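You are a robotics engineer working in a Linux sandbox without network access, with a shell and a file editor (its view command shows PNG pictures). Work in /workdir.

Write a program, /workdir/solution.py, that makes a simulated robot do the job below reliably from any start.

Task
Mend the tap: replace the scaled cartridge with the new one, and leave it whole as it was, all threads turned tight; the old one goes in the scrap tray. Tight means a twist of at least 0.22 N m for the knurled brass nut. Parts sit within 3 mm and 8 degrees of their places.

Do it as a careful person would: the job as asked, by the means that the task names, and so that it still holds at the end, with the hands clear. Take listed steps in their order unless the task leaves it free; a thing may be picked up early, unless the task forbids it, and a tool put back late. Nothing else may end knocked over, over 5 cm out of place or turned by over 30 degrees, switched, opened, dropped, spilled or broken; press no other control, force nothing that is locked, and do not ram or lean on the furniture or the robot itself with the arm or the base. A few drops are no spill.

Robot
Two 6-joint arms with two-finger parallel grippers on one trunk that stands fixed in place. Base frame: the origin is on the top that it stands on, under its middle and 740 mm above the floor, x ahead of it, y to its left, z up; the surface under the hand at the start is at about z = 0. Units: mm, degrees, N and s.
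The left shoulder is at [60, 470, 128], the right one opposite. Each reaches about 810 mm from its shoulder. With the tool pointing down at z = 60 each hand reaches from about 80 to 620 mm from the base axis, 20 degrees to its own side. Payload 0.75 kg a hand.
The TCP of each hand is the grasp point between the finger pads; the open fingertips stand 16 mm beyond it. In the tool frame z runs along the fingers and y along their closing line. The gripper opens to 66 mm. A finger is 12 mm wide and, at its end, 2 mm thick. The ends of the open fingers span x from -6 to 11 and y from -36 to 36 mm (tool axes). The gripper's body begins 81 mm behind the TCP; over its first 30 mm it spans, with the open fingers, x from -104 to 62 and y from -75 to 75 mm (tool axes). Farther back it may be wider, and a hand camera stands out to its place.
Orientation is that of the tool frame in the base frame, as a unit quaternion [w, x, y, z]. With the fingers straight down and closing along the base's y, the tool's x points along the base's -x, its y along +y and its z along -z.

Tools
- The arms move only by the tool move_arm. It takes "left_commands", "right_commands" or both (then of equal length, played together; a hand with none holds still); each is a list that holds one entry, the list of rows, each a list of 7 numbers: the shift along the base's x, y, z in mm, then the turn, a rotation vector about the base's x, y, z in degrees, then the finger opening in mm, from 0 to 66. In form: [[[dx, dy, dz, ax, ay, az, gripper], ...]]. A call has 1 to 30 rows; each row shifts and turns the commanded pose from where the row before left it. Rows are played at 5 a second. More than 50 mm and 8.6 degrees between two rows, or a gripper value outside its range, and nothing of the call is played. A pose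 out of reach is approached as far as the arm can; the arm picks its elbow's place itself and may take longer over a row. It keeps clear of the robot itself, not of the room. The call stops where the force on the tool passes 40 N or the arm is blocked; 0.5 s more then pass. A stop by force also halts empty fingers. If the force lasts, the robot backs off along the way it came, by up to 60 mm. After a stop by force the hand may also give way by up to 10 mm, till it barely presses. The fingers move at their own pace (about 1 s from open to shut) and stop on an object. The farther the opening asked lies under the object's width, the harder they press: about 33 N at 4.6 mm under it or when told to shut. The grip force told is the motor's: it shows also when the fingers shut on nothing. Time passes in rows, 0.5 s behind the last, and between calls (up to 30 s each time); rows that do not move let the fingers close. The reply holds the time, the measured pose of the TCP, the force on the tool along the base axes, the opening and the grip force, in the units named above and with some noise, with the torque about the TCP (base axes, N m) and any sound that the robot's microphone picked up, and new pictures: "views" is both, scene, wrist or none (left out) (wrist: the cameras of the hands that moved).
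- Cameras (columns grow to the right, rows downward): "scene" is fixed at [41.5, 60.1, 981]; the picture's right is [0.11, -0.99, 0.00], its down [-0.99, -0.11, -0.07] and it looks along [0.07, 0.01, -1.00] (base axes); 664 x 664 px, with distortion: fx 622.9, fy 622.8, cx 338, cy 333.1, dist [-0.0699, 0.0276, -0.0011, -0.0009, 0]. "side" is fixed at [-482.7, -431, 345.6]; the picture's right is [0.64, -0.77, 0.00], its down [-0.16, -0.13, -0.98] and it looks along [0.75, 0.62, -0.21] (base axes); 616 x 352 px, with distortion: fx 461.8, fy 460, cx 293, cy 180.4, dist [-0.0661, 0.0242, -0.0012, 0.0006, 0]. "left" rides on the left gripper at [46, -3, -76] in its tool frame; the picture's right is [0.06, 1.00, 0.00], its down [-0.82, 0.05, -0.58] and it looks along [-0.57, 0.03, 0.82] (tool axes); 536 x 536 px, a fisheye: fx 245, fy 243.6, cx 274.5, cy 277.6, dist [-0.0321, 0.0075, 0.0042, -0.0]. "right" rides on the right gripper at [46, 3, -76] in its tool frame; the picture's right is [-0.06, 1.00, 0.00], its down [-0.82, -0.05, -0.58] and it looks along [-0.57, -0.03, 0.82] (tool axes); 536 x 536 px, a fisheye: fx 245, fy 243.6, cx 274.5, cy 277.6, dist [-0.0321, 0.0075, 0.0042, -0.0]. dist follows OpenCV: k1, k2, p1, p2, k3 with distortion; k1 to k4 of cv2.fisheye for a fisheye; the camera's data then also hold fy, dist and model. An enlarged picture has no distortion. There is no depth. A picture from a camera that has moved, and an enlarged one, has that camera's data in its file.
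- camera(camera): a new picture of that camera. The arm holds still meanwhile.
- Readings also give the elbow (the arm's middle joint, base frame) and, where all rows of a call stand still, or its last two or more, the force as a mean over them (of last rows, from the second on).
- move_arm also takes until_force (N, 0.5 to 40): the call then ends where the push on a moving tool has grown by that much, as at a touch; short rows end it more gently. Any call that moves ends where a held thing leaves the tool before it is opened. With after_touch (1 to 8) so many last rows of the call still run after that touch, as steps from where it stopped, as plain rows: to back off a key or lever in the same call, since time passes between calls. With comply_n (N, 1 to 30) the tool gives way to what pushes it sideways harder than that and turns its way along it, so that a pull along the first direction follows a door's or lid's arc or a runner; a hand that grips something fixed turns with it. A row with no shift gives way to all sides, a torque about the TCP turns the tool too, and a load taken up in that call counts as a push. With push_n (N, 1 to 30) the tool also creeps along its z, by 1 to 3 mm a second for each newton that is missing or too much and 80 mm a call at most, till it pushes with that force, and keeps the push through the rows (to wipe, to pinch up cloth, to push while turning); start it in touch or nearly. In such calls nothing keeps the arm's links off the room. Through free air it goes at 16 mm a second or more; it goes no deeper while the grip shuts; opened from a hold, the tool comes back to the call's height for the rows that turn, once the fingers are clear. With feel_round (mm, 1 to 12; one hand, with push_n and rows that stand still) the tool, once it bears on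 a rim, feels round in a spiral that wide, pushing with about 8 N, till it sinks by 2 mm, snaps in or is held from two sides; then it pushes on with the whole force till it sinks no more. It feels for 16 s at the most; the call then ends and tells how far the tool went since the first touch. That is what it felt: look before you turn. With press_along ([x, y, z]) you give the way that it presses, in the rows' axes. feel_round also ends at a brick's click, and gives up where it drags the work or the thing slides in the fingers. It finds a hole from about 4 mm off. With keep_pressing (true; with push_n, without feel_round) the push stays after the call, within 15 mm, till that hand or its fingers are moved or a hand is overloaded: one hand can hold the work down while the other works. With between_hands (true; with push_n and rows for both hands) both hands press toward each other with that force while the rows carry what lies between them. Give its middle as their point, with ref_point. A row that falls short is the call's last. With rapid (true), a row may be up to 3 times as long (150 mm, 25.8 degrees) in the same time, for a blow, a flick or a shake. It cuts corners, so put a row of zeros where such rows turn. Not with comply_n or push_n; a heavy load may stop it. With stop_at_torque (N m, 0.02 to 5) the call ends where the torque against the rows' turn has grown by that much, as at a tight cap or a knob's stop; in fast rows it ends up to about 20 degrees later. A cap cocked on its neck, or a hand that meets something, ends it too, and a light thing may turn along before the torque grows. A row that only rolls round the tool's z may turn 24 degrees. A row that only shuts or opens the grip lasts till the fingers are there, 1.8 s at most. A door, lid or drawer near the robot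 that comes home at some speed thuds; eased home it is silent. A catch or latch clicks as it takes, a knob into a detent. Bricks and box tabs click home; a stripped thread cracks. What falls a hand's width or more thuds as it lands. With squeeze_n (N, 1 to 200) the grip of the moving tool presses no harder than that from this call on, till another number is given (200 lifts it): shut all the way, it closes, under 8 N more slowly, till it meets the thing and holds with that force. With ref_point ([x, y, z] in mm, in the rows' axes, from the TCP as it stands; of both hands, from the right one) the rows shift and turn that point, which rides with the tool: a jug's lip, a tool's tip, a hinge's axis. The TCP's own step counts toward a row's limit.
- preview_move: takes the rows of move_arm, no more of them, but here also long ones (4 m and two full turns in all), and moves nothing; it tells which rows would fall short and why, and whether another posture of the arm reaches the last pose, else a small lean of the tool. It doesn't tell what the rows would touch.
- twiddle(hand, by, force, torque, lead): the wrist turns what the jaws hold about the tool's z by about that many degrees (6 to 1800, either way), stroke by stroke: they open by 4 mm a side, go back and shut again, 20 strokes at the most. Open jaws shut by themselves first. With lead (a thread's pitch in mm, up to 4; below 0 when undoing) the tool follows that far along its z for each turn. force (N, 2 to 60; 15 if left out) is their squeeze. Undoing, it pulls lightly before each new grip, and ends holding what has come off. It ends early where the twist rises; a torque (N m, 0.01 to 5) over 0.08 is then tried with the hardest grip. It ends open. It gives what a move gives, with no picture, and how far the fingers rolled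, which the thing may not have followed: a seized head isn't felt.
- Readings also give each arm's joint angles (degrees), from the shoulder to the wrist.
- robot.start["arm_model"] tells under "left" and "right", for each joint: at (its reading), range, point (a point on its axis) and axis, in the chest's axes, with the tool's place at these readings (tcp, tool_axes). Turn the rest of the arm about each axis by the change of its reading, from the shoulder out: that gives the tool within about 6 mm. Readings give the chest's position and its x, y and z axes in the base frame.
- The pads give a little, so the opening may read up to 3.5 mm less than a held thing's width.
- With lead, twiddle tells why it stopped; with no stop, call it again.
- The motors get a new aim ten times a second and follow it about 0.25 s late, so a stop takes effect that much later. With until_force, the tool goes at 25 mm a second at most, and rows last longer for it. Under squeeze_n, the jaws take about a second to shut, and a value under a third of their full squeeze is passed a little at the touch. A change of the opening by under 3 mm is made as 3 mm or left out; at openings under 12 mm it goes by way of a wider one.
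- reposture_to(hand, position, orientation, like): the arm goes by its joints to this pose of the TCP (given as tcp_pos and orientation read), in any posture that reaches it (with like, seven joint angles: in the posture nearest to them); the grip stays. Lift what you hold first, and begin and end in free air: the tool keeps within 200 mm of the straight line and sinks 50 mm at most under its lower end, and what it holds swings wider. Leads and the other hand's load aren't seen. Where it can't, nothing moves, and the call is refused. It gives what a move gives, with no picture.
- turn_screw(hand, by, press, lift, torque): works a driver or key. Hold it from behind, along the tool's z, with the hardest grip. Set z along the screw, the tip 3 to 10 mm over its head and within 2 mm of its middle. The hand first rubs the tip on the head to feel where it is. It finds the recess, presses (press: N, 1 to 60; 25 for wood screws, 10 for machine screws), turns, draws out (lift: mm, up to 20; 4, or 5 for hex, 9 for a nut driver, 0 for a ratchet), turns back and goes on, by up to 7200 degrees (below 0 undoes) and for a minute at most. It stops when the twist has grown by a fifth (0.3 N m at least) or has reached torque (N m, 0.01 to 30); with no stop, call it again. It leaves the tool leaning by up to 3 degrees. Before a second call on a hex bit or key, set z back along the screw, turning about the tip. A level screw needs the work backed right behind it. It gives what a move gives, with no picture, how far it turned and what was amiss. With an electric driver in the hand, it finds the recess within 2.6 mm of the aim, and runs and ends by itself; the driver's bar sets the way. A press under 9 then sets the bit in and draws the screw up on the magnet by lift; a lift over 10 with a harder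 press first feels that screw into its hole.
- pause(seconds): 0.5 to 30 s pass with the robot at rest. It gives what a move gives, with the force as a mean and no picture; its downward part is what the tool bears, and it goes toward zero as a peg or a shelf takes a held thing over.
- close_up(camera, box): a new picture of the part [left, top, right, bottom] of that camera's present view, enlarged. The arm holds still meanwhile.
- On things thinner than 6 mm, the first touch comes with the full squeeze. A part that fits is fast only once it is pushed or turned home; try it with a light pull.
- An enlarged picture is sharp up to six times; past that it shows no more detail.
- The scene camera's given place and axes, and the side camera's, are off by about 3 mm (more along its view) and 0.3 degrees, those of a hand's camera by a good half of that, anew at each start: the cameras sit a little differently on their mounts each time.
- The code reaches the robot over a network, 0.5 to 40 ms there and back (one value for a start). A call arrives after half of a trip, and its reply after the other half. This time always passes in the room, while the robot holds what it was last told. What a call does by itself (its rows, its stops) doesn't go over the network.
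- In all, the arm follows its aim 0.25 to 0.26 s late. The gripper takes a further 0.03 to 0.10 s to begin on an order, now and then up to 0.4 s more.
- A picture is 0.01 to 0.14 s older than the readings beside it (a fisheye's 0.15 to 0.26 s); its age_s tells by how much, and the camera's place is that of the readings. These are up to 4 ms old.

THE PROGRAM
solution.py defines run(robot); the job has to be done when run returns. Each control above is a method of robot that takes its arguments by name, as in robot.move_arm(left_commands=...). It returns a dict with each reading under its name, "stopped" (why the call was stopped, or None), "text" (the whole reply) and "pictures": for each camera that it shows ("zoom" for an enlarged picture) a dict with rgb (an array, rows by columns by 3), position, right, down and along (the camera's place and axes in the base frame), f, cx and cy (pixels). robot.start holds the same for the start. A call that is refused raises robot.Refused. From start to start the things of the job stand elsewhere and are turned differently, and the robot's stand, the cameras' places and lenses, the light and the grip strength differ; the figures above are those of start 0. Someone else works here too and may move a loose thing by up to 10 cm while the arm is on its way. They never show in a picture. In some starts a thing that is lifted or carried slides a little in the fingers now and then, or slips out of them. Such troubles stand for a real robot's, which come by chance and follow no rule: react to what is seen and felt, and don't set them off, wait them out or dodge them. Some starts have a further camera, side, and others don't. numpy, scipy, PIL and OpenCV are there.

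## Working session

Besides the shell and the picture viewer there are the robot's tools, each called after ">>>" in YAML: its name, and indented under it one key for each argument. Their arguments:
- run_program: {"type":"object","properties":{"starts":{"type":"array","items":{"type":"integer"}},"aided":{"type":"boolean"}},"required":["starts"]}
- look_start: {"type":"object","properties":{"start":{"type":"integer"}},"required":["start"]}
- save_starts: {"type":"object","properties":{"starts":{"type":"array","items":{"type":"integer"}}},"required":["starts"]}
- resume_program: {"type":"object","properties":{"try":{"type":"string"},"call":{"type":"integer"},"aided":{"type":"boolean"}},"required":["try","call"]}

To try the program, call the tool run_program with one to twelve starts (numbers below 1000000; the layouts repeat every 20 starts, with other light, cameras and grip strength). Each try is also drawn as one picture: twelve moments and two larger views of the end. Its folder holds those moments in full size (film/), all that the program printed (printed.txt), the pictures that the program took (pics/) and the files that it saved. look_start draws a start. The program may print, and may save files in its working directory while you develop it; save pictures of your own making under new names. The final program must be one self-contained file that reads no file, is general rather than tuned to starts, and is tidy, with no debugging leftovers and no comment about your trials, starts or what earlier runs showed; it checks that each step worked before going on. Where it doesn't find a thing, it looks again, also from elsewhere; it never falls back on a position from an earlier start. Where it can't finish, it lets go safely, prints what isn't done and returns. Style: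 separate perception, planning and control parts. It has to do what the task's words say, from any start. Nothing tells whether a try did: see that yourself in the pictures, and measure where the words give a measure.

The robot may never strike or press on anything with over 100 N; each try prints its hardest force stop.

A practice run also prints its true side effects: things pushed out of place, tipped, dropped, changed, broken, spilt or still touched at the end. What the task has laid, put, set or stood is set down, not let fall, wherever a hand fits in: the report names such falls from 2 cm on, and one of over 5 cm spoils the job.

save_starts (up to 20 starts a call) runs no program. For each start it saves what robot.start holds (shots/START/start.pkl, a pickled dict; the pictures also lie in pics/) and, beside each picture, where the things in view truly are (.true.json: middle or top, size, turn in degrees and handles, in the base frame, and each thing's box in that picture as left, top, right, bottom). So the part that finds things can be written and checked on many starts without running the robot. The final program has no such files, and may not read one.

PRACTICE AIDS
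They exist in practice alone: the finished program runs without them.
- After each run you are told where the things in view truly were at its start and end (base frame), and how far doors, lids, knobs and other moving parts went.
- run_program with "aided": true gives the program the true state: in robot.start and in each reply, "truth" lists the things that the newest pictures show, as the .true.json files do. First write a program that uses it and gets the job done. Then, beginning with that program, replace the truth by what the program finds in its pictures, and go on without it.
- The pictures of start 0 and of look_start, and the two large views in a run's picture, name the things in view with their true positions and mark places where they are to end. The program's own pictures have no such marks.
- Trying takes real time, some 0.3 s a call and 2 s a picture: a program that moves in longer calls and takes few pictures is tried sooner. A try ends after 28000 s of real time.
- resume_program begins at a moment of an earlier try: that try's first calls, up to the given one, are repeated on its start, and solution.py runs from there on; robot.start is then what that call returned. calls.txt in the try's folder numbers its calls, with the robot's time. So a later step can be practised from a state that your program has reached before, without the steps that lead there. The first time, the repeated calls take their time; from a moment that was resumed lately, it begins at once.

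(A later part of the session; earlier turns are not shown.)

View /workdir/view/m6.png

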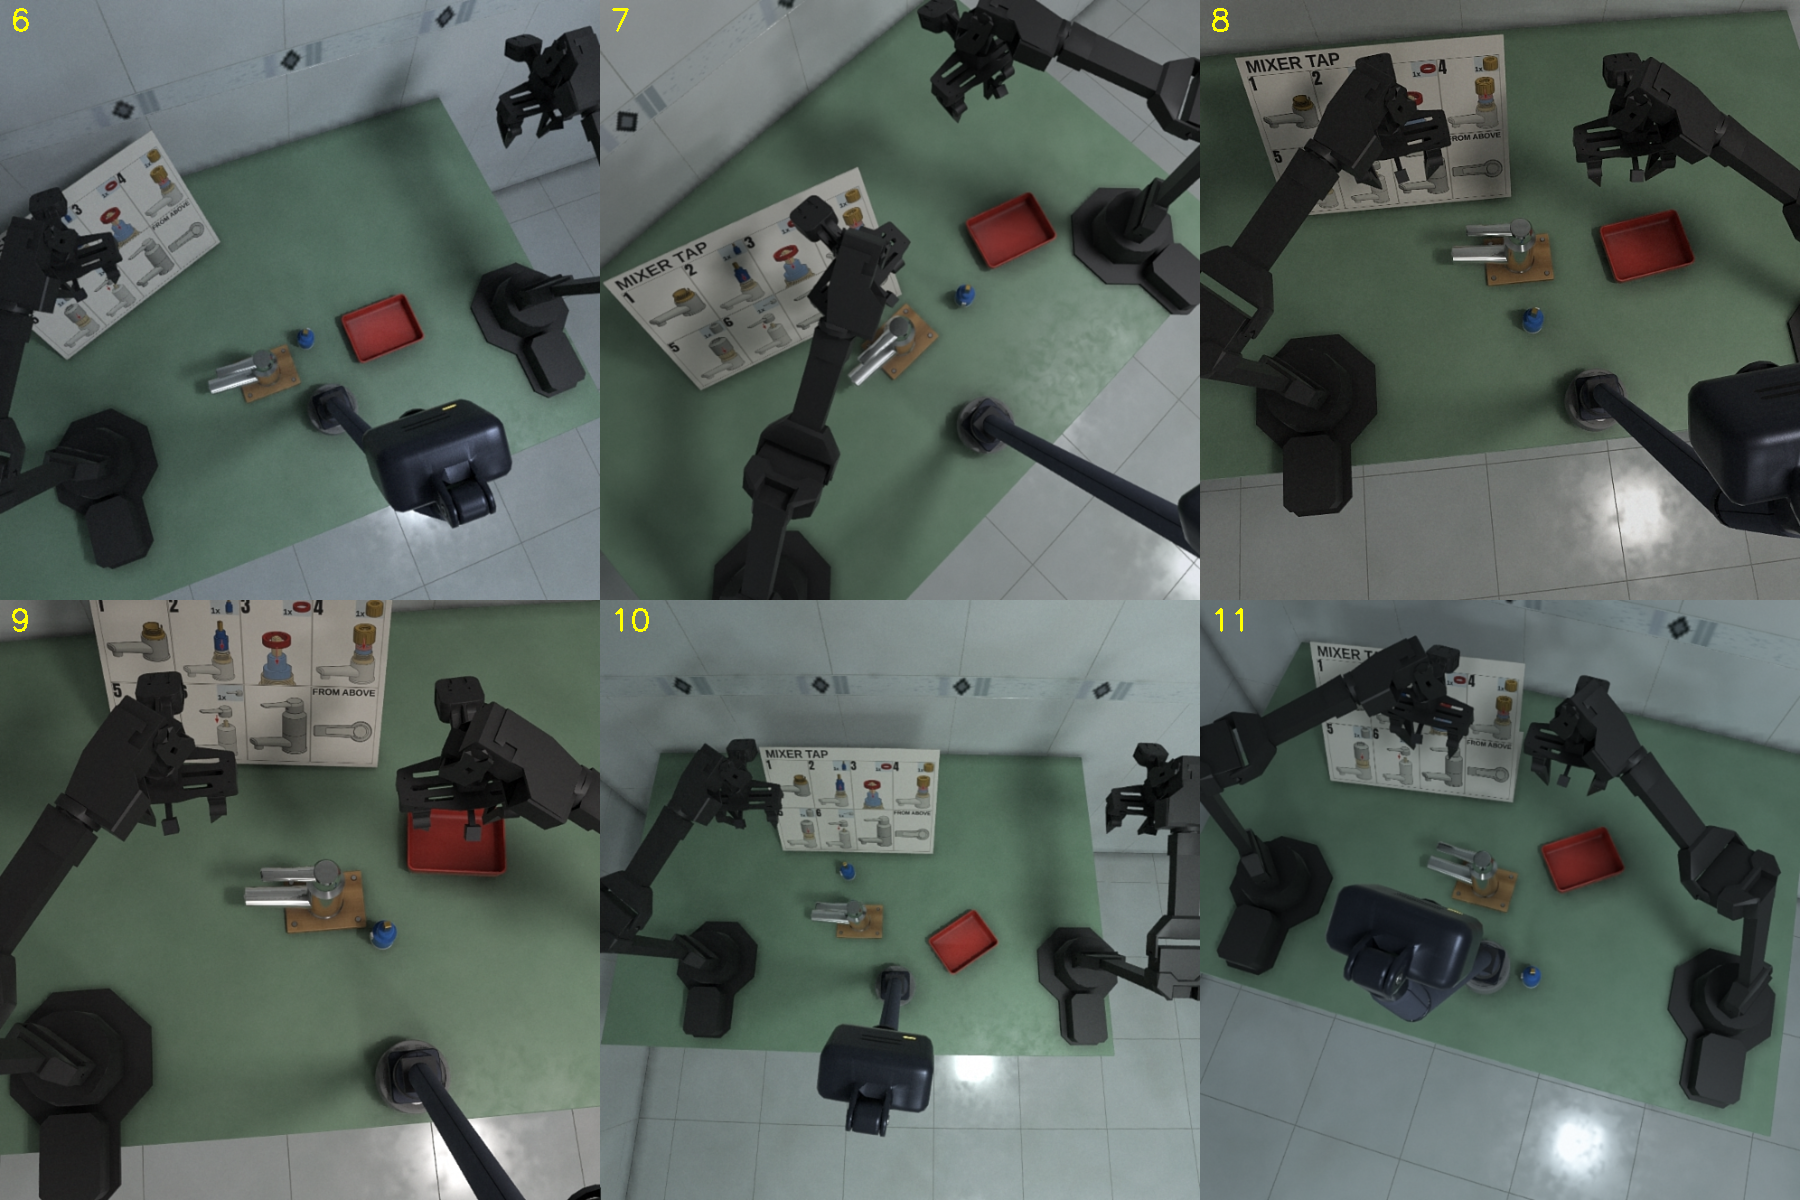

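View /workdir/view/m12.png

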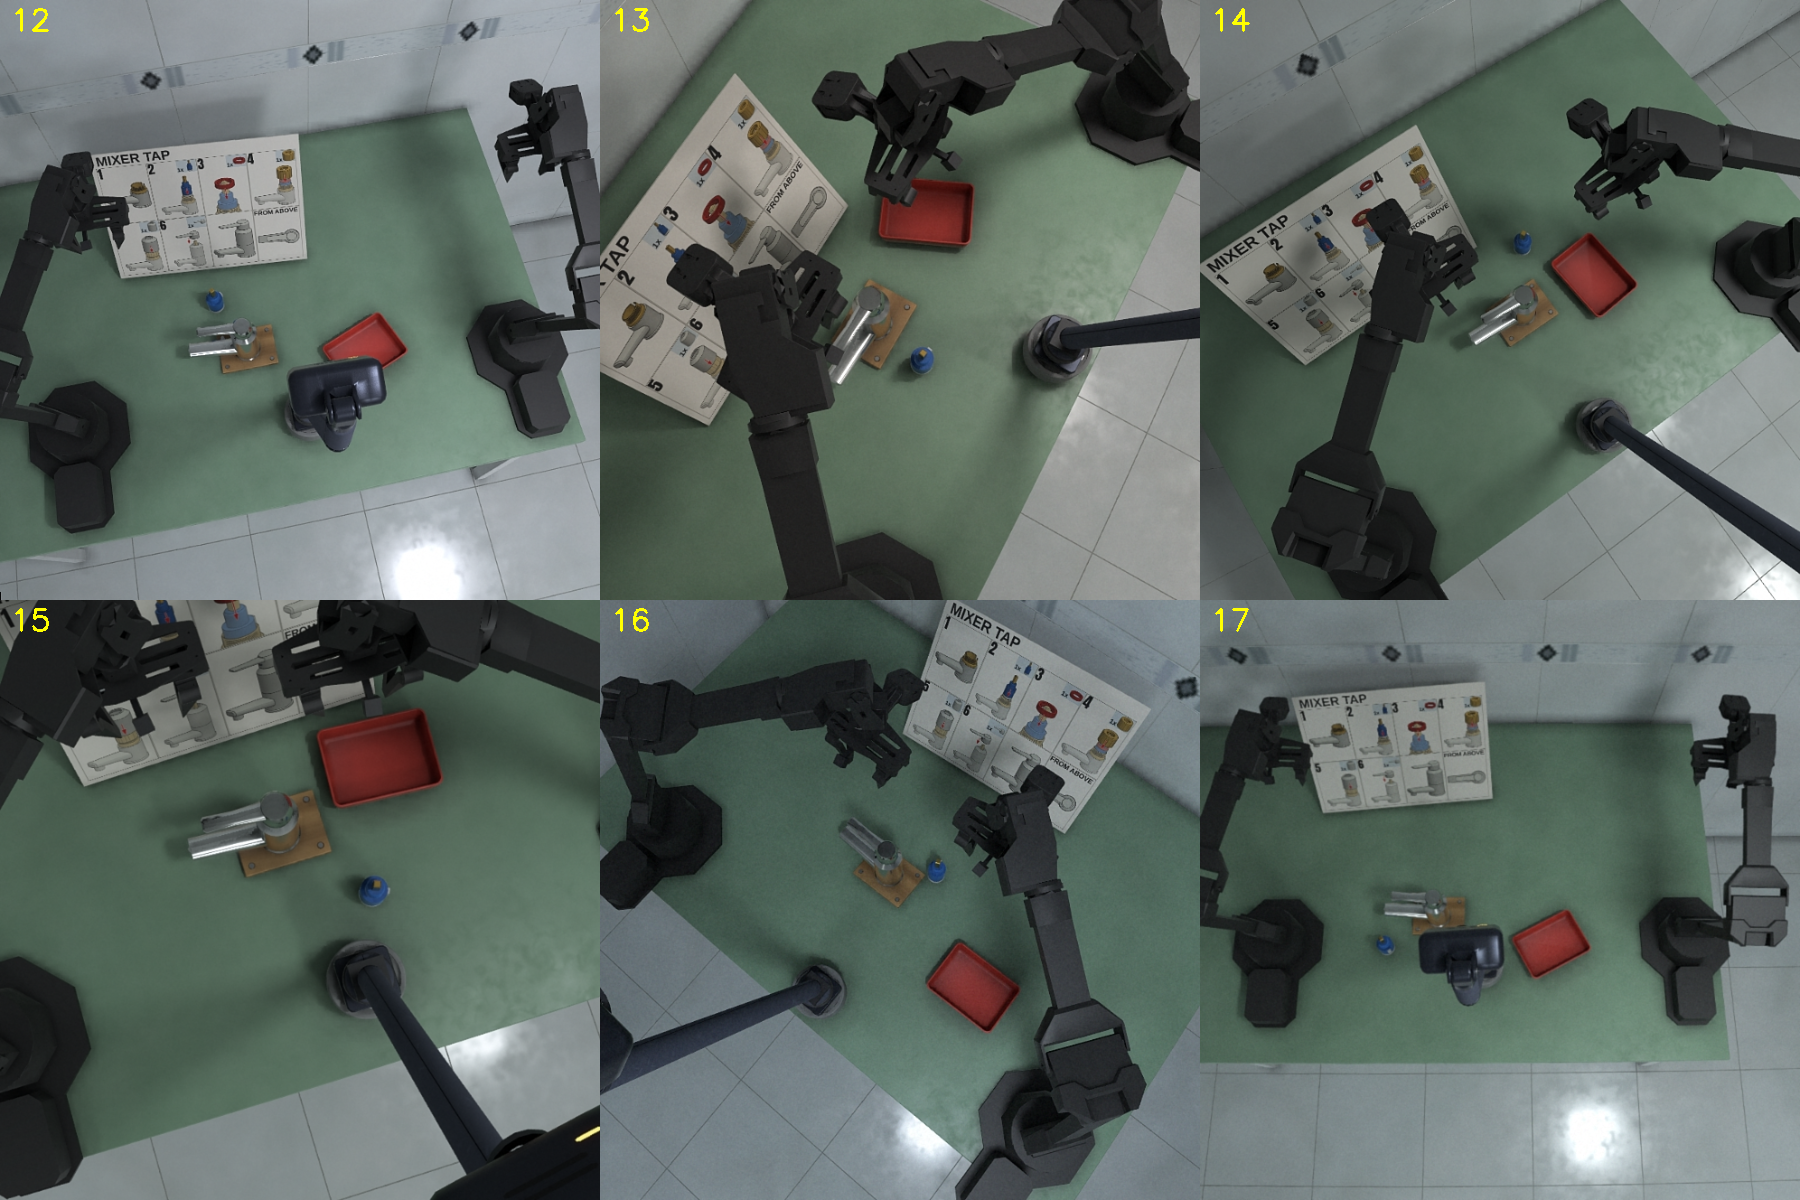

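```bash
cd /workdir; cat > mont.py <<'E'
import sys,cv2,numpy as np
def montage(files,out,cols=3,size=500,labels=None):
    ims=[]
    for i,f in enumerate(files):
        im=cv2.imread(f) if isinstance(f,str) else f
        s=size/max(im.shape[:2]); im=cv2.resize(im,None,fx=s,fy=s,interpolation=cv2.INTER_AREA if s<1 else cv2.INTER_CUBIC)
        c=np.zeros((size,size,3),np.uint8); c[:im.shape[0],:im.shape[1]]=im[:size,:size]
        cv2.putText(c,labels[i] if labels else (f.split('/')[-1][:-4] if isinstance(f,str) else str(i)),(5,18),0,0.55,(0,255,255),1); ims.append(c)
    while len(ims)%cols: ims.append(np.zeros_like(ims[0]))
    cv2.imwrite(out,np.vstack([np.hstack(ims[i:i+cols]) for i in range(0,len(ims),cols)]))
if __name__=='__main__':
    montage(sys.argv[4:],sys.argv[1],int(sys.argv[2]),int(sys.argv[3]))
E
P=runs/002_start0/pics; python3 mont.py view/a.png 3 600 $P/003_zoom.png $P/007_zoom.png $P/008_zoom.png $P/009_zoom.png $P/010_zoom.png $P/004_zoom.png; python3 -c "
import cv2,glob
for f in sorted(glob.glob('$P/*zoom.png')): print(f,cv2.imread(f).shape)"
```

```text
runs/002_start0/pics/001_zoom.png (353, 616, 3)
runs/002_start0/pics/002_zoom.png (353, 616, 3)
runs/002_start0/pics/003_zoom.png (664, 664, 3)
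runs/002_start0/pics/004_zoom.png (664, 664, 3)
runs/002_start0/pics/006_zoom.png (664, 664, 3)
runs/002_start0/pics/007_zoom.png (664, 664, 3)
runs/002_start0/pics/008_zoom.png (664, 664, 3)
runs/002_start0/pics/009_zoom.png (664, 664, 3)
runs/002_start0/pics/010_zoom.png (664, 664, 3)
runs/002_start0/pics/011_zoom.png (353, 616, 3)
runs/002_start0/pics/012_zoom.png (353, 616, 3)
```

View /workdir/view/a.png

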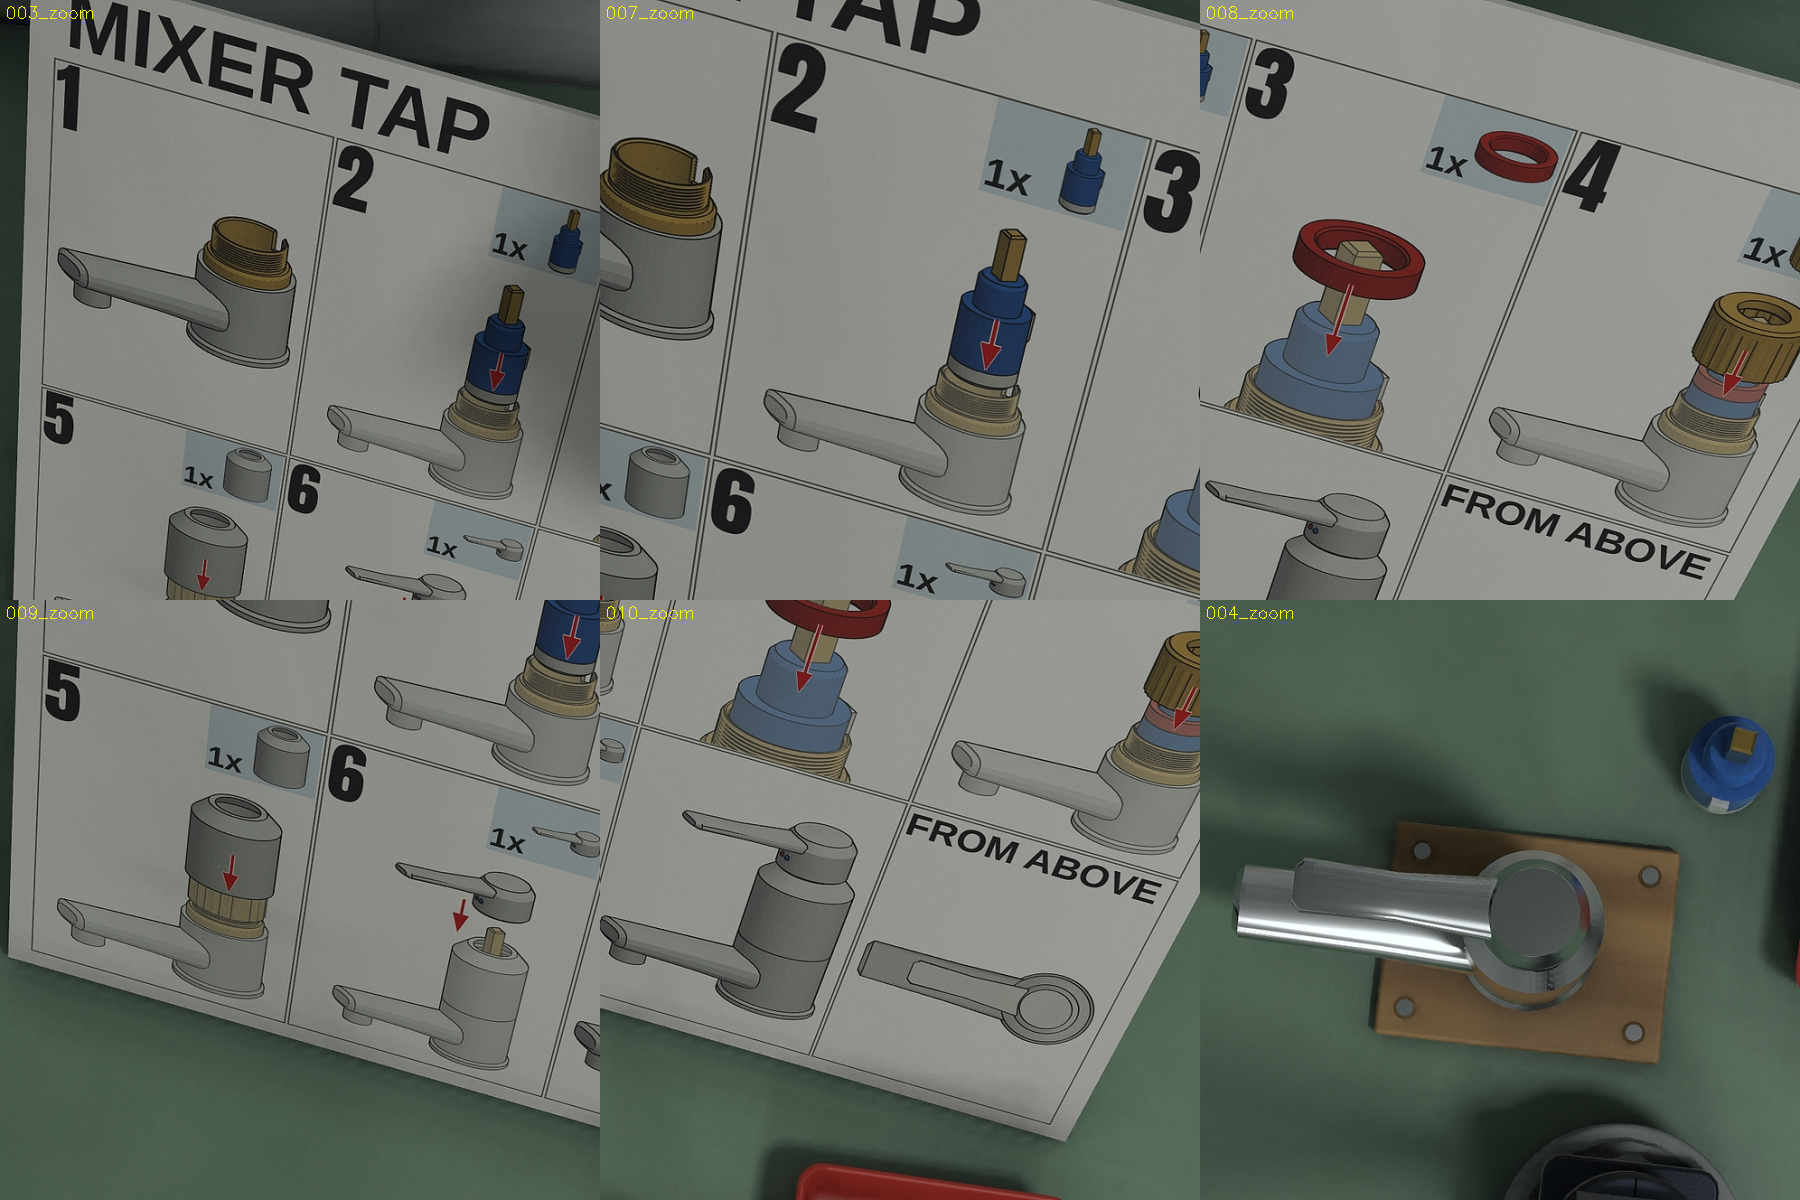

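```bash
cd /workdir; cat > solution.py <<'E'
import os,sys,json
def run(robot):
    print(os.getcwd(), sys.version, [a for a in dir(robot) if not a.startswith('_')])
    print(json.dumps(robot.start['truth']))
    r=robot.close_up(camera='side',box=[255,185,358,244])
    print(r.keys(), r['text'])
    robot.close_up(camera='side',box=[255,235,358,294])
    robot.close_up(camera='side',box=[310,225,413,284])
    robot.close_up(camera='scene',box=[300,275,410,385])
    r=robot.close_up(camera='right',box=[280,20,400,140])
    print({k:(v if k!='rgb' else v.shape) for k,v in r['pictures']['zoom'].items()})
    r=robot.close_up(camera='right',box=[175,150,375,350])
    print({k:(v if k!='rgb' else v.shape) for k,v in r['pictures']['zoom'].items()})
    r=robot.preview_move(right_commands=[[[-214,157,-80,0,0,0,66]]])
    print(r)
    r=robot.preview_move(left_commands=[[[-240,-224,-80,0,0,0,66]]])
    print(r['text'])
    r=robot.move_arm(right_commands=[[[-20,0,0,0,0,0,66]]*5],views='wrist')
    print(r['text']); print(r.keys()); print(r['truth'])
E
```

```text
(no output)
```

>>> run_program:
  starts: [0]
  aided: true

```text
start 0: the program ran to its end; ended at 2 s after 9 calls; force stops 0; side effects: none; picture: runs/003_start0/film.png
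truly, at the start (base frame, mm): cartridge middle [201.0, -24.0, 43.0], turned 81.0 degrees; chrome dome cover middle [121.0, 50.0, 87.0], turned -180.0 degrees; chrome tap lever middle [121.0, 82.0, 135.0], turned -180.0 degrees; scrap tray top [183.0, -117.0, 4.0], turned -2.0 degrees; tap leaflet middle [416.0, 16.0, 133.0], turned -100.0 degrees; scrap tray middle [183.0, -117.0, 15.0], turned -2.0 degrees
truly, at the end (base frame, mm): cartridge middle [201.0, -24.0, 43.0], turned 81.0 degrees; chrome dome cover middle [121.0, 50.0, 87.0], turned -180.0 degrees; chrome tap lever middle [121.0, 82.0, 135.0], turned -180.0 degrees; scrap tray top [183.0, -117.0, 4.0], turned -2.0 degrees; scrap tray middle [183.0, -117.0, 15.0], turned -2.0 degrees; tap leaflet middle [416.0, 16.0, 133.0], turned -100.0 degrees
0.0, 104.0, 37.0], 'yaw': -180.0, 'tilt': 0, 'foot_top_z': [117.0, 154.0]}, {'name': 'scrap tray', 'top': [183.0, -117.0, 4.0], 'size': [136.0, 96.0], 'yaw': -2.0}, {'name': 'tap leaflet', 'centre': [416.0, 16.0, 133.0], 'size': [420.0, 193.0, 265.0], 'yaw': -100.0, 'tilt': 0, 'foot_top_z': [0.0, 265.0]}, {'name': 'scrap tray', 'centre': [183.0, -117.0, 15.0], 'size': [150.0, 110.0, 30.0], 'yaw': -2.0, 'tilt': 0, 'foot_top_z': [0.0, 30.0]}], 'pictures': {}}
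every row is in reach
time: 1.7
left_tcp_pos: [361.4, 274.1, 266.9]
left_orientation: [-0.007, 0.001, 1.0, 0.006]
left_wrist_force: [-0.6, 0.4, 0.6]
left_wrist_torque: [-0.06, 0.0, -0.06]
left_opening: 66.1
left_finger_force: 0.1
left_joint angles: [33.1, 1.2, 0.0, 81.1, -0.2, 98.8, 33.0]
left_elbow: [114.9, 434.1, 427.1]
right_tcp_pos: [237.6, -106.2, 263.5]
right_orientation: [-0.006, -0.005, 1.0, -0.013]
right_wrist_force: [3.7, 5.8, 3.5]
right_wrist_torque: [-0.04, 0.02, 0.07]
right_opening: 66.1
right_finger_force: 0.2
right_joint angles: [64.0, 10.9, 0.0, 69.2, 0.1, 101.6, 63.4]
right_elbow: [110.0, -367.1, 411.0]
right joints allow a turn about the tool's z of: [110.0, -230.0]
chest position: [-0.0, -0.1, 128.1]
chest axes: [[1.0, 0.0, 0.0], [0.0, 1.0, 0.0], [0.0, 0.0, 1.0]]
dict_keys(['stopped', 'text', 'time', 'left_tcp_pos', 'left_orientation', 'left_wrist_force', 'left_wrist_torque', 'left_opening', 'left_finger_force', 'left_joint angles', 'left_elbow', 'right_tcp_pos', 'right_orientation', 'right_wrist_force', 'right_wrist_torque', 'right_opening', 'right_finger_force', 'right_joint angles', 'right_elbow', "right joints allow a turn about the tool's z of", 'chest position', 'chest axes', 'truth', 'pictures'])
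[{'name': 'cartridge', 'centre': [201.0, -24.0, 43.0], 'size': [35.0, 38.0, 86.0], 'yaw': 81.0, 'tilt': 0, 'foot_top_z': [0.0, 86.0]}, {'name': 'chrome dome cover', 'centre': [121.0, 50.0, 87.0], 'size': [52.0, 52.0, 58.0], 'yaw': -180.0, 'tilt': 0, 'foot_top_z': [58.0, 116.0]}, {'name': 'chrome tap lever', 'centre': [121.0, 82.0, 135.0], 'size': [40.0, 104.0, 37.0], 'yaw': -180.0, 'tilt': 0, 'foot_top_z': [117.0, 154.0]}, {'name': 'scrap tray', 'top': [183.0, -117.0, 4.0], 'size': [136.0, 96.0], 'yaw': -2.0}, {'name': 'scrap tray', 'centre': [183.0, -117.0, 15.0], 'size': [150.0, 110.0, 30.0], 'yaw': -2.0, 'tilt': 0, 'foot_top_z': [0.0, 30.0]}, {'name': 'tap leaflet', 'centre': [416.0, 16.0, 133.0], 'size': [420.0, 193.0, 265.0], 'yaw': -100.0, 'tilt': 0, 'foot_top_z': [0.0, 265.0]}]
```

```bash
cd /workdir; head -c 3500 runs/003_start0/printed.txt; P=runs/003_start0/pics; python3 mont.py view/a.png 3 616 $P/00[1-6]_zoom.png
```

```text
/workdir/runs/003_start0 3.13.15 (main, Aug  5 2026, 12:25:43) [GCC 15.3.0] ['Refused', 'start']
[{"name": "cartridge", "centre": [201.0, -24.0, 43.0], "size": [35.0, 38.0, 86.0], "yaw": 81.0, "tilt": 0, "foot_top_z": [0.0, 86.0]}, {"name": "chrome dome cover", "centre": [121.0, 50.0, 87.0], "size": [52.0, 52.0, 58.0], "yaw": -180.0, "tilt": 0, "foot_top_z": [58.0, 116.0]}, {"name": "chrome tap lever", "centre": [121.0, 82.0, 135.0], "size": [40.0, 104.0, 37.0], "yaw": -180.0, "tilt": 0, "foot_top_z": [117.0, 154.0]}, {"name": "scrap tray", "top": [183.0, -117.0, 4.0], "size": [136.0, 96.0], "yaw": -2.0}, {"name": "tap leaflet", "centre": [416.0, 16.0, 133.0], "size": [420.0, 193.0, 265.0], "yaw": -100.0, "tilt": 0, "foot_top_z": [0.0, 265.0]}, {"name": "scrap tray", "centre": [183.0, -117.0, 15.0], "size": [150.0, 110.0, 30.0], "yaw":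 -2.0, "tilt": 0, "foot_top_z": [0.0, 30.0]}]
dict_keys(['stopped', 'text', '5.94 times; it has an f, cx and cy of its own', 'truth', 'pictures']) 5.94 times; it has an f, cx and cy of its own
{'position': array([ 289.7, -104.3,  341.4]), 'right': array([ 0.0532,  0.9984, -0.0196]), 'down': array([ 0.826 , -0.0329,  0.5627]), 'along': array([ 0.5611, -0.0461, -0.8264]), 'f': 253.0, 'cx': -6.6, 'cy': 542.3, 'age_s': 0.198, 'rgb': (536, 536, 3)}
{'position': array([ 289.7, -104.3,  341.4]), 'right': array([ 0.0532,  0.9984, -0.0196]), 'down': array([ 0.826 , -0.0329,  0.5627]), 'along': array([ 0.5611, -0.0461, -0.8264]), 'f': 547.4, 'cx': 266.3, 'cy': 349.9, 'age_s': 0.175, 'rgb': (536, 536, 3)}
{'stopped': None, 'text': 'every row is in reach', 'every row is in reach': '', 'truth': [{'name': 'cartridge', 'centre': [201.0, -24.0, 43.0], 'size': [35.0, 38.0, 86.0], 'yaw': 81.0, 'tilt': 0, 'foot_top_z': [0.0, 86.0]}, {'name': 'chrome dome cover', 'centre': [121.0, 50.0, 87.0], 'size': [52.0, 52.0, 58.0], 'yaw': -180.0, 'tilt': 0, 'foot_top_z': [58.0, 116.0]}, {'name': 'chrome tap lever', 'centre': [121.0, 82.0, 135.0], 'size': [40.0, 104.0, 37.0], 'yaw': -180.0, 'tilt': 0, 'foot_top_z': [117.0, 154.0]}, {'name': 'scrap tray', 'top': [183.0, -117.0, 4.0], 'size': [136.0, 96.0], 'yaw': -2.0}, {'name': 'tap leaflet', 'centre': [416.0, 16.0, 133.0], 'size': [420.0, 193.0, 265.0], 'yaw': -100.0, 'tilt': 0, 'foot_top_z': [0.0, 265.0]}, {'name': 'scrap tray', 'centre': [183.0, -117.0, 15.0], 'size': [150.0, 110.0, 30.0], 'yaw': -2.0, 'tilt': 0, 'foot_top_z': [0.0, 30.0]}], 'pictures': {}}
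every row is in reach
time: 1.7
left_tcp_pos: [361.4, 274.1, 266.9]
left_orientation: [-0.007, 0.001, 1.0, 0.006]
left_wrist_force: [-0.6, 0.4, 0.6]
left_wrist_torque: [-0.06, 0.0, -0.06]
left_opening: 66.1
left_finger_force: 0.1
left_joint angles: [33.1, 1.2, 0.0, 81.1, -0.2, 98.8, 33.0]
left_elbow: [114.9, 434.1, 427.1]
right_tcp_pos: [237.6, -106.2, 263.5]
right_orientation: [-0.006, -0.005, 1.0, -0.013]
right_wrist_force: [3.7, 5.8, 3.5]
right_wrist_torque: [-0.04, 0.02, 0.07]
right_opening: 66.1
right_finger_force: 0.2
right_joint angles: [64.0, 10.9, 0.0, 69.2, 0.1, 101.6, 63.4]
right_elbow: [110.0, -367.1, 411.0]
right joints allow a turn about the tool's z of: [110.0, -230.0]
chest position: [-0.0, -0.1, 128.1]
chest axes: [[1.0, 0.0, 0.0], [0.0, 1.0, 0.0], [0.0, 0.0, 1.0]]
dict_keys(['stopped', 'text', 'time', 'left_tcp_pos', 'left_orientation', 'left_wrist_force', 'left_wrist_torque', 'left_opening', 'left_finger_force', 'left_joint angles', 'left_elbow', 'right_tcp_pos', 'right_orientation', 'right_wrist_force', 'right_w
```

View /workdir/view/a.png

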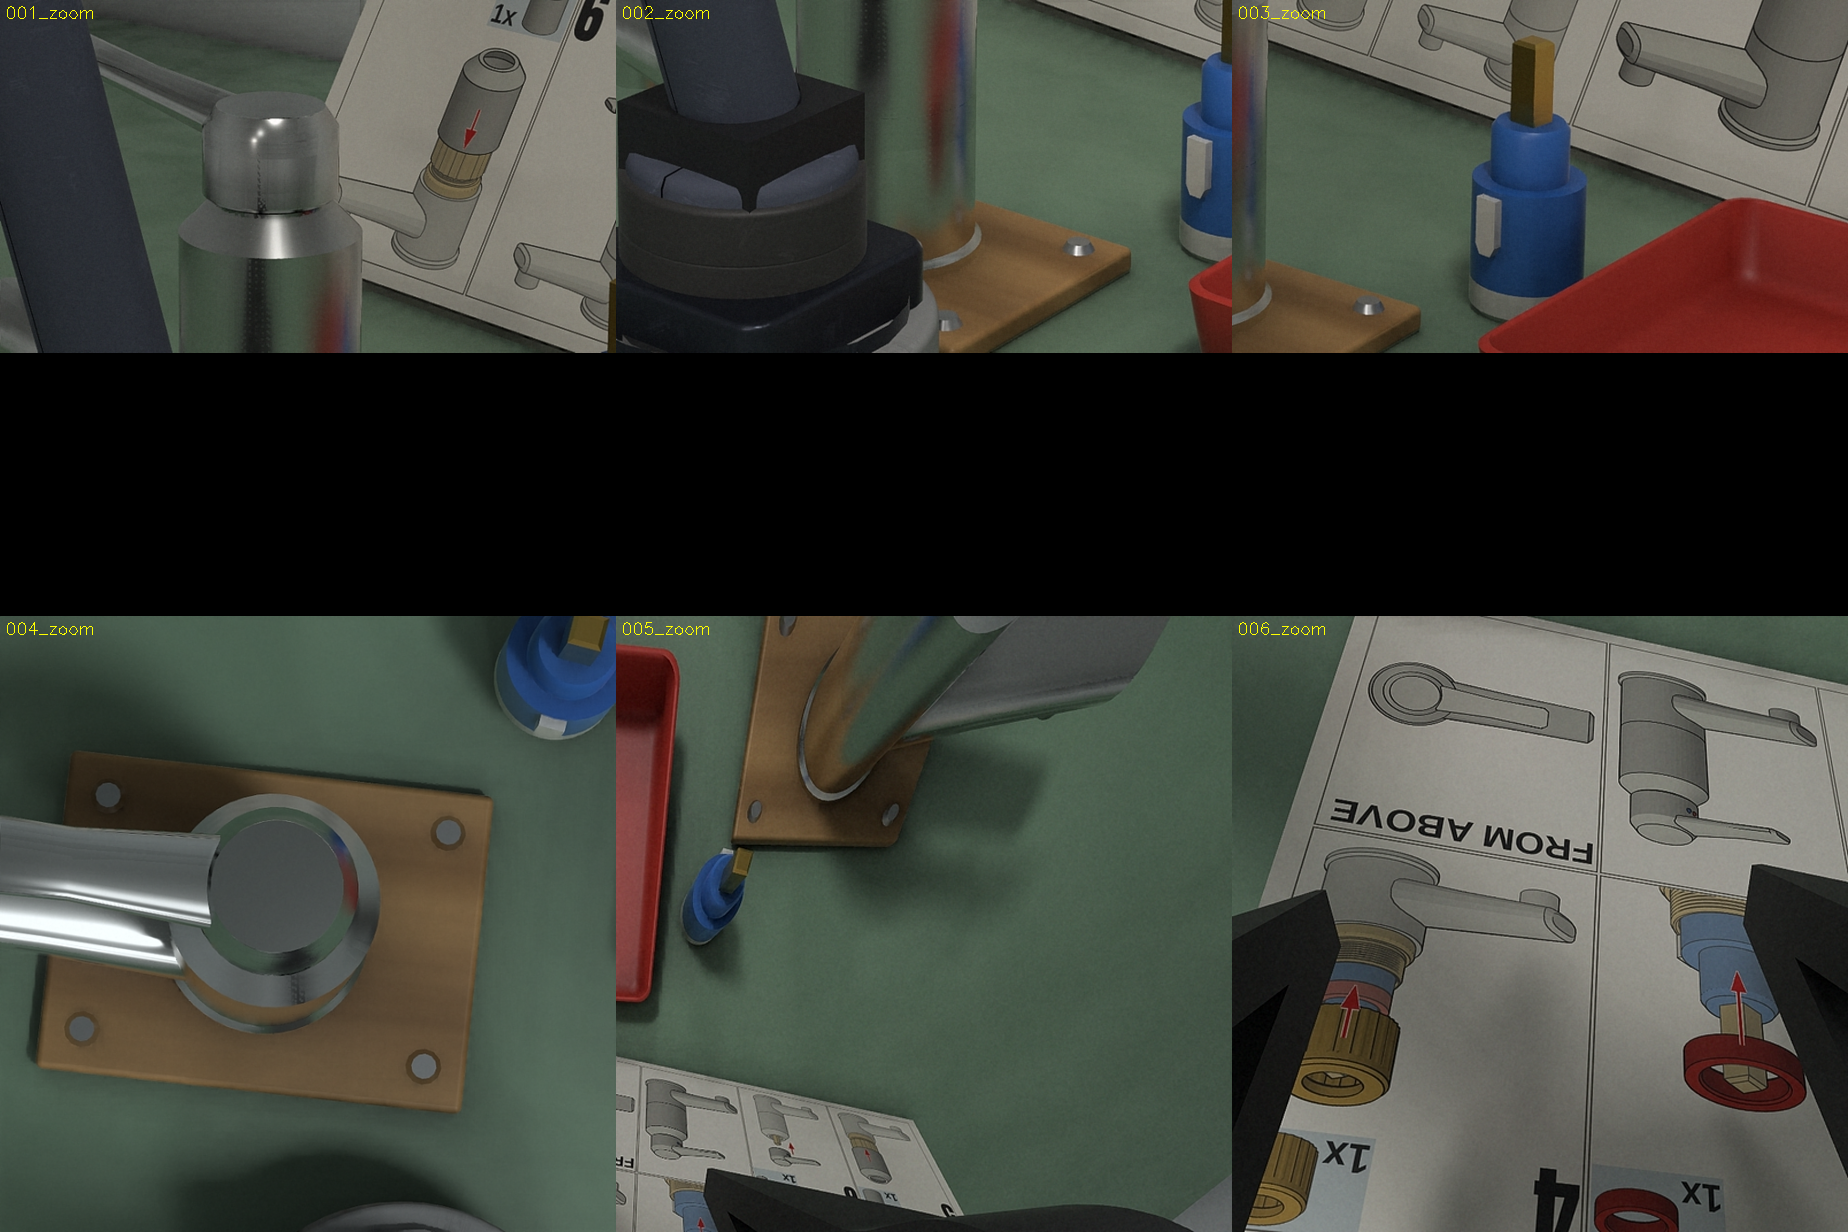

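```bash
mkdir -p /workdir/dev; cd /workdir/dev; cat > base.py <<'E'
import numpy as np, cv2, pickle, json, os
from scipy.spatial.transform import Rotation as Rot
DOWN=np.diag([-1.,1,-1])
def rz(a): return Rot.from_euler('z',a,degrees=True).as_matrix()
def rv(v): return Rot.from_rotvec(np.asarray(v,float),degrees=True).as_matrix()
def logr(R): return Rot.from_matrix(R).as_rotvec(degrees=True)
def q2R(q): return Rot.from_quat([q[1],q[2],q[3],q[0]]).as_matrix()
def T(R=np.eye(3),p=(0,0,0)):
    M=np.eye(4); M[:3,:3]=R; M[:3,3]=p; return M
def inv(M): return T(M[:3,:3].T,-M[:3,:3].T@M[:3,3])
def app(M,P): return np.asarray(P,float)@M[:3,:3].T+M[:3,3]
def tcp(r,h): return T(q2R(r[h+'_orientation']),r[h+'_tcp_pos'])
class Cam:
    def __init__(s,p):
        s.rgb=p.get('rgb'); R=np.array([p['right'],p['down'],p['along']],float).T
        u,_,v=np.linalg.svd(R); s.T=T(u@v,p['position'])
        s.f=np.array([p['f'],p.get('fy',p['f'])]); s.c=np.array([p['cx'],p['cy']]); s.model=p.get('model'); s.dist=p.get('dist')
    def pix(s,P):
        P=np.asarray(P,float); x,y,z=P[...,0],P[...,1],P[...,2]
        if s.model=='fisheye':
            r=np.hypot(x,y)+1e-12; t=np.arctan2(r,z); k=s.dist; t2=t*t
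            g=t*(1+t2*(k[0]+t2*(k[1]+t2*(k[2]+t2*k[3]))))/r; a,b=x*g,y*g
        else:
            a,b=x/z,y/z
            if s.model:
                k=s.dist; r2=a*a+b*b; g=1+r2*(k[0]+r2*(k[1]+r2*k[4]))
                a,b=a*g+2*k[2]*a*b+k[3]*(r2+2*a*a),b*g+k[2]*(r2+2*b*b)+2*k[3]*a*b
        return np.stack([a,b],-1)*s.f+s.c
    def proj(s,P,Tc=None): return s.pix(app(inv(s.T if Tc is None else Tc),P))
    def ray(s,uv):
        d=(np.asarray(uv,float)-s.c)/s.f
        if s.model=='fisheye':
            rd=np.linalg.norm(d,axis=-1)+1e-12; t=rd.copy(); k=s.dist
            for _ in range(10):
                t2=t*t; t=rd/(1+t2*(k[0]+t2*(k[1]+t2*(k[2]+t2*k[3]))))
            return np.concatenate([d*(np.sin(t)/rd)[...,None],np.cos(t)[...,None]],-1)
        a=d.copy(); one=np.ones(d.shape[:-1]+(1,))
        if s.model:
            for _ in range(10): a=a+d-(s.pix(np.concatenate([a,one],-1))-s.c)/s.f
        v=np.concatenate([a,one],-1); return v/np.linalg.norm(v,axis=-1,keepdims=True)
    def onz(s,uv,z,Tc=None):
        Tc=s.T if Tc is None else Tc
        d=s.ray(uv)@Tc[:3,:3].T; return Tc[:3,3]+d*((z-Tc[2,3])/d[...,2])[...,None]
def loadpic(path):
    p=json.load(open(path+'.json')); p['rgb']=cv2.imread(path+'.png')[...,::-1].copy(); return Cam(p)
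class Arm:
    def __init__(s,robot,h):
        s.robot=robot; s.h=h; s.r=robot.start; s.cmd=tcp(s.r,h); s.g=s.r[h+'_opening']; s.g=min(s.g,66)
    @property
    def T(s): return tcp(s.r,s.h)
    def rows(s,rows,**k):
        s.r=s.robot.move_arm(**{s.h+'_commands':[[list(map(float,x)) for x in rows]]},**k); return s.r
    def shift(s,d,w=(0,0,0),n=None,still=0,**k):
        d=np.array(d,float); w=np.array(w,float)
        n=n or max(1,int(np.ceil(max(np.linalg.norm(d)/35,np.linalg.norm(w)/8))))
        return s.rows([[*(d/n),*(w/n),s.g]]*n+[[0,0,0,0,0,0,s.g]]*still,**k)
    def to(s,M,**k):
        d=M[:3,3]-s.cmd[:3,3]; w=logr(M[:3,:3]@s.cmd[:3,:3].T); s.cmd=M.copy()
        return s.shift(d,w,**k)
    def say(s,tag=''):
        r=s.r;h=s.h
        print(tag,'t',r.get('time'),'p',r[h+'_tcp_pos'],'w',np.round(logr(s.T[:3,:3]@DOWN.T),2),'F',r[h+'_wrist_force'],'M',r[h+'_wrist_torque'],'o',r[h+'_opening'],r[h+'_finger_force'],'stop',r['stopped'])
        ex={k:v for k,v in r.items() if not k.startswith(('left','right','chest')) and k not in('stopped','text','time','truth','pictures')}
        if ex: print('    ',ex)
E
cd ..; cat > solution.py <<'E'
import sys; sys.path.insert(0,'/workdir/dev')
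from base import *
def run(robot):
    tap=[t for t in robot.start['truth'] if 'dome' in t['name']][0]['centre']
    L=Arm(robot,'left'); R=Arm(robot,'right')
    R.shift([-60,-200,30])
    data=[]
    def shot(tag):
        r=L.r; L.say(tag); print('   cmd',np.round(L.cmd[:3,3],1),np.round(logr(L.cmd[:3,:3]@DOWN.T),2),r['left_joint angles'])
        p=robot.camera(camera='left')['pictures']['left']
        c=Cam(p); uv=c.proj([tap[0],tap[1],8]); 
        b=[max(0,uv[0]-90),max(0,uv[1]-90),min(535,uv[0]+90),min(535,uv[1]+90)]
        z=robot.close_up(camera='left',box=[int(x) for x in b])['pictures']['zoom']
        data.append(dict(r={k:v for k,v in r.items() if k!='pictures'},cmd=L.cmd.copy(),fish=p,zoom=z,tag=tag))
    L.to(T(DOWN,[250,200,260]))
    for dx,dy,z,yaw in [(0,0,220,0),(0,0,180,0),(30,0,180,0),(0,0,180,0),(-30,0,180,0),(0,0,180,0),(0,30,180,0),(0,0,180,0),(0,-30,180,0),(0,0,180,0),(0,0,180,45),(0,0,180,90),(0,0,180,0),(0,0,180,-45),(0,0,180,-90),(0,0,180,-135),(0,0,180,-90),(0,0,180,0)]:
        L.to(T(rz(yaw)@DOWN,[tap[0]+dx,tap[1]+dy,z]),still=2); shot((dx,dy,z,yaw))
    for i in range(3):
        L.shift([0,0,0]); L.say('zero')
    for i in range(8):
        L.shift([0.5,0,0],still=1); L.say('x+.5')
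    for i in range(8):
        L.shift([0,0.5,0],still=1); L.say('y+.5')
    for i in range(8):
        L.shift([0,0,0.5],still=1); L.say('z+.5')
    for i in range(8):
        L.shift([0,0,-0.5],still=1); L.say('z-.5')
    pickle.dump(dict(data=data,tap=tap,start=robot.start),open('data.pkl','wb'))
E
```

```text
(no output)
```

>>> run_program:
  starts: [4]
  aided: true

```text
start 4: the program ran to its end; ended at 67 s after 91 calls; force stops 0; side effects: none; picture: runs/004_start4/film.png
truly, at the start (base frame, mm): cartridge middle [280.0, -47.0, 43.0], turned -145.0 degrees; chrome dome cover middle [221.0, 50.0, 87.0], turned -180.0 degrees; chrome tap lever middle [221.0, 82.0, 135.0], turned -180.0 degrees; scrap tray top [211.0, -273.0, 4.0], turned -92.0 degrees; tap leaflet middle [439.0, 258.0, 133.0], turned -83.0 degrees; scrap tray middle [211.0, -273.0, 15.0], turned -92.0 degrees
truly, at the end (base frame, mm): cartridge middle [280.0, -47.0, 43.0], turned -145.0 degrees; chrome dome cover middle [221.0, 50.0, 87.0], turned -180.0 degrees; chrome tap lever middle [221.0, 82.0, 135.0], turned -180.0 degrees; scrap tray top [211.0, -273.0, 4.0], turned -92.0 degrees; scrap tray middle [211.0, -273.0, 15.0], turned -92.0 degrees; tap leaflet middle [439.0, 258.0, 133.0], turned -83.0 degrees
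[0.06, 0.04, 0.04] o 66.1 0.1 stop None
y+.5 t 48.6 p [222.7, 50.6, 175.4] w [ 0.57 -0.11  0.23] F [1.4, -6.2, -0.6] M [-0.03, 0.02, 0.05] o 66.1 0.0 stop None
y+.5 t 49.6 p [222.7, 50.7, 175.4] w [ 0.69 -0.11  0.23] F [1.4, -4.7, 0.4] M [-0.03, 0.01, 0.03] o 66.1 0.0 stop None
y+.5 t 50.5 p [222.7, 51.0, 174.7] w [ 0.69 -0.11  0.23] F [1.3, -6.3, 0.7] M [0.0, 0.02, 0.06] o 66.1 0.1 stop None
y+.5 t 51.4 p [222.7, 51.2, 174.7] w [ 0.69 -0.11  0.23] F [1.6, -6.2, 2.1] M [0.01, 0.03, 0.04] o 66.1 0.0 stop None
y+.5 t 52.3 p [222.4, 52.8, 173.6] w [0.92 0.   0.23] F [1.8, -7.8, 1.5] M [0.05, 0.01, 0.04] o 66.1 0.1 stop None
z+.5 t 53.3 p [222.4, 52.9, 173.7] w [0.92 0.   0.23] F [2.1, -6.9, 1.2] M [0.06, 0.05, 0.05] o 66.1 0.0 stop None
z+.5 t 54.2 p [222.4, 53.1, 174.0] w [0.92 0.   0.11] F [2.8, -6.0, 1.4] M [-0.07, -0.04, 0.09] o 66.1 0.1 stop None
z+.5 t 55.1 p [222.0, 54.3, 174.3] w [1.15 0.11 0.11] F [0.2, -1.6, -1.1] M [-0.07, 0.02, 0.05] o 66.1 0.0 stop None
z+.5 t 56.0 p [222.1, 54.3, 174.5] w [1.15 0.11 0.11] F [0.0, -1.6, -1.2] M [0.01, -0.04, 0.07] o 66.1 0.0 stop None
z+.5 t 56.9 p [222.2, 54.3, 174.7] w [1.15 0.   0.23] F [0.7, -1.5, -1.0] M [-0.05, 0.02, 0.01] o 66.1 0.1 stop None
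z+.5 t 57.9 p [221.9, 54.7, 174.7] w [1.26 0.11 0.11] F [-0.6, 0.7, -2.1] M [-0.07, 0.02, 0.05] o 66.1 0.2 stop None
z+.5 t 58.8 p [221.9, 55.2, 174.9] w [1.38 0.23 0.11] F [-1.3, 1.0, -2.9] M [-0.04, 0.0, 0.06] o 66.1 0.1 stop None
z+.5 t 59.7 p [222.0, 55.1, 175.2] w [1.26 0.11 0.11] F [-0.6, 0.3, -2.2] M [-0.04, 0.01, 0.03] o 66.1 0.0 stop None
z-.5 t 60.6 p [221.9, 55.1, 175.7] w [1.26 0.11 0.23] F [-1.6, 0.3, -2.4] M [-0.02, 0.04, 0.06] o 66.1 0.1 stop None
z-.5 t 61.5 p [222.0, 54.8, 175.9] w [1.15 0.11 0.11] F [0.6, -2.5, -0.6] M [0.02, 0.03, 0.06] o 66.1 0.0 stop None
z-.5 t 62.5 p [222.1, 54.7, 176.1] w [1.15 0.11 0.11] F [-0.1, -0.9, -1.4] M [0.04, 0.02, 0.04] o 66.1 0.0 stop None
z-.5 t 63.4 p [222.5, 54.6, 176.2] w [1.03 0.   0.11] F [1.2, -1.5, -0.8] M [0.07, 0.03, 0.04] o 66.1 0.0 stop None
z-.5 t 64.3 p [222.8, 53.8, 176.2] w [ 0.8  -0.11  0.11] F [0.9, -3.2, 1.1] M [0.05, 0.05, 0.03] o 66.1 0.1 stop None
z-.5 t 65.2 p [222.8, 53.8, 176.3] w [ 0.8  -0.11  0.11] F [1.2, -2.8, 0.9] M [0.09, 0.01, 0.02] o 66.1 0.1 stop None
z-.5 t 66.2 p [222.9, 53.5, 176.3] w [ 0.69 -0.11  0.11] F [0.1, -2.2, 0.5] M [0.05, 0.05, 0.02] o 66.1 0.0 stop None
z-.5 t 67.1 p [223.2, 53.0, 176.2] w [ 0.46 -0.23  0.11] F [0.8, -6.6, 2.0] M [0.04, 0.03, 0.02] o 66.1 0.1 stop None
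```

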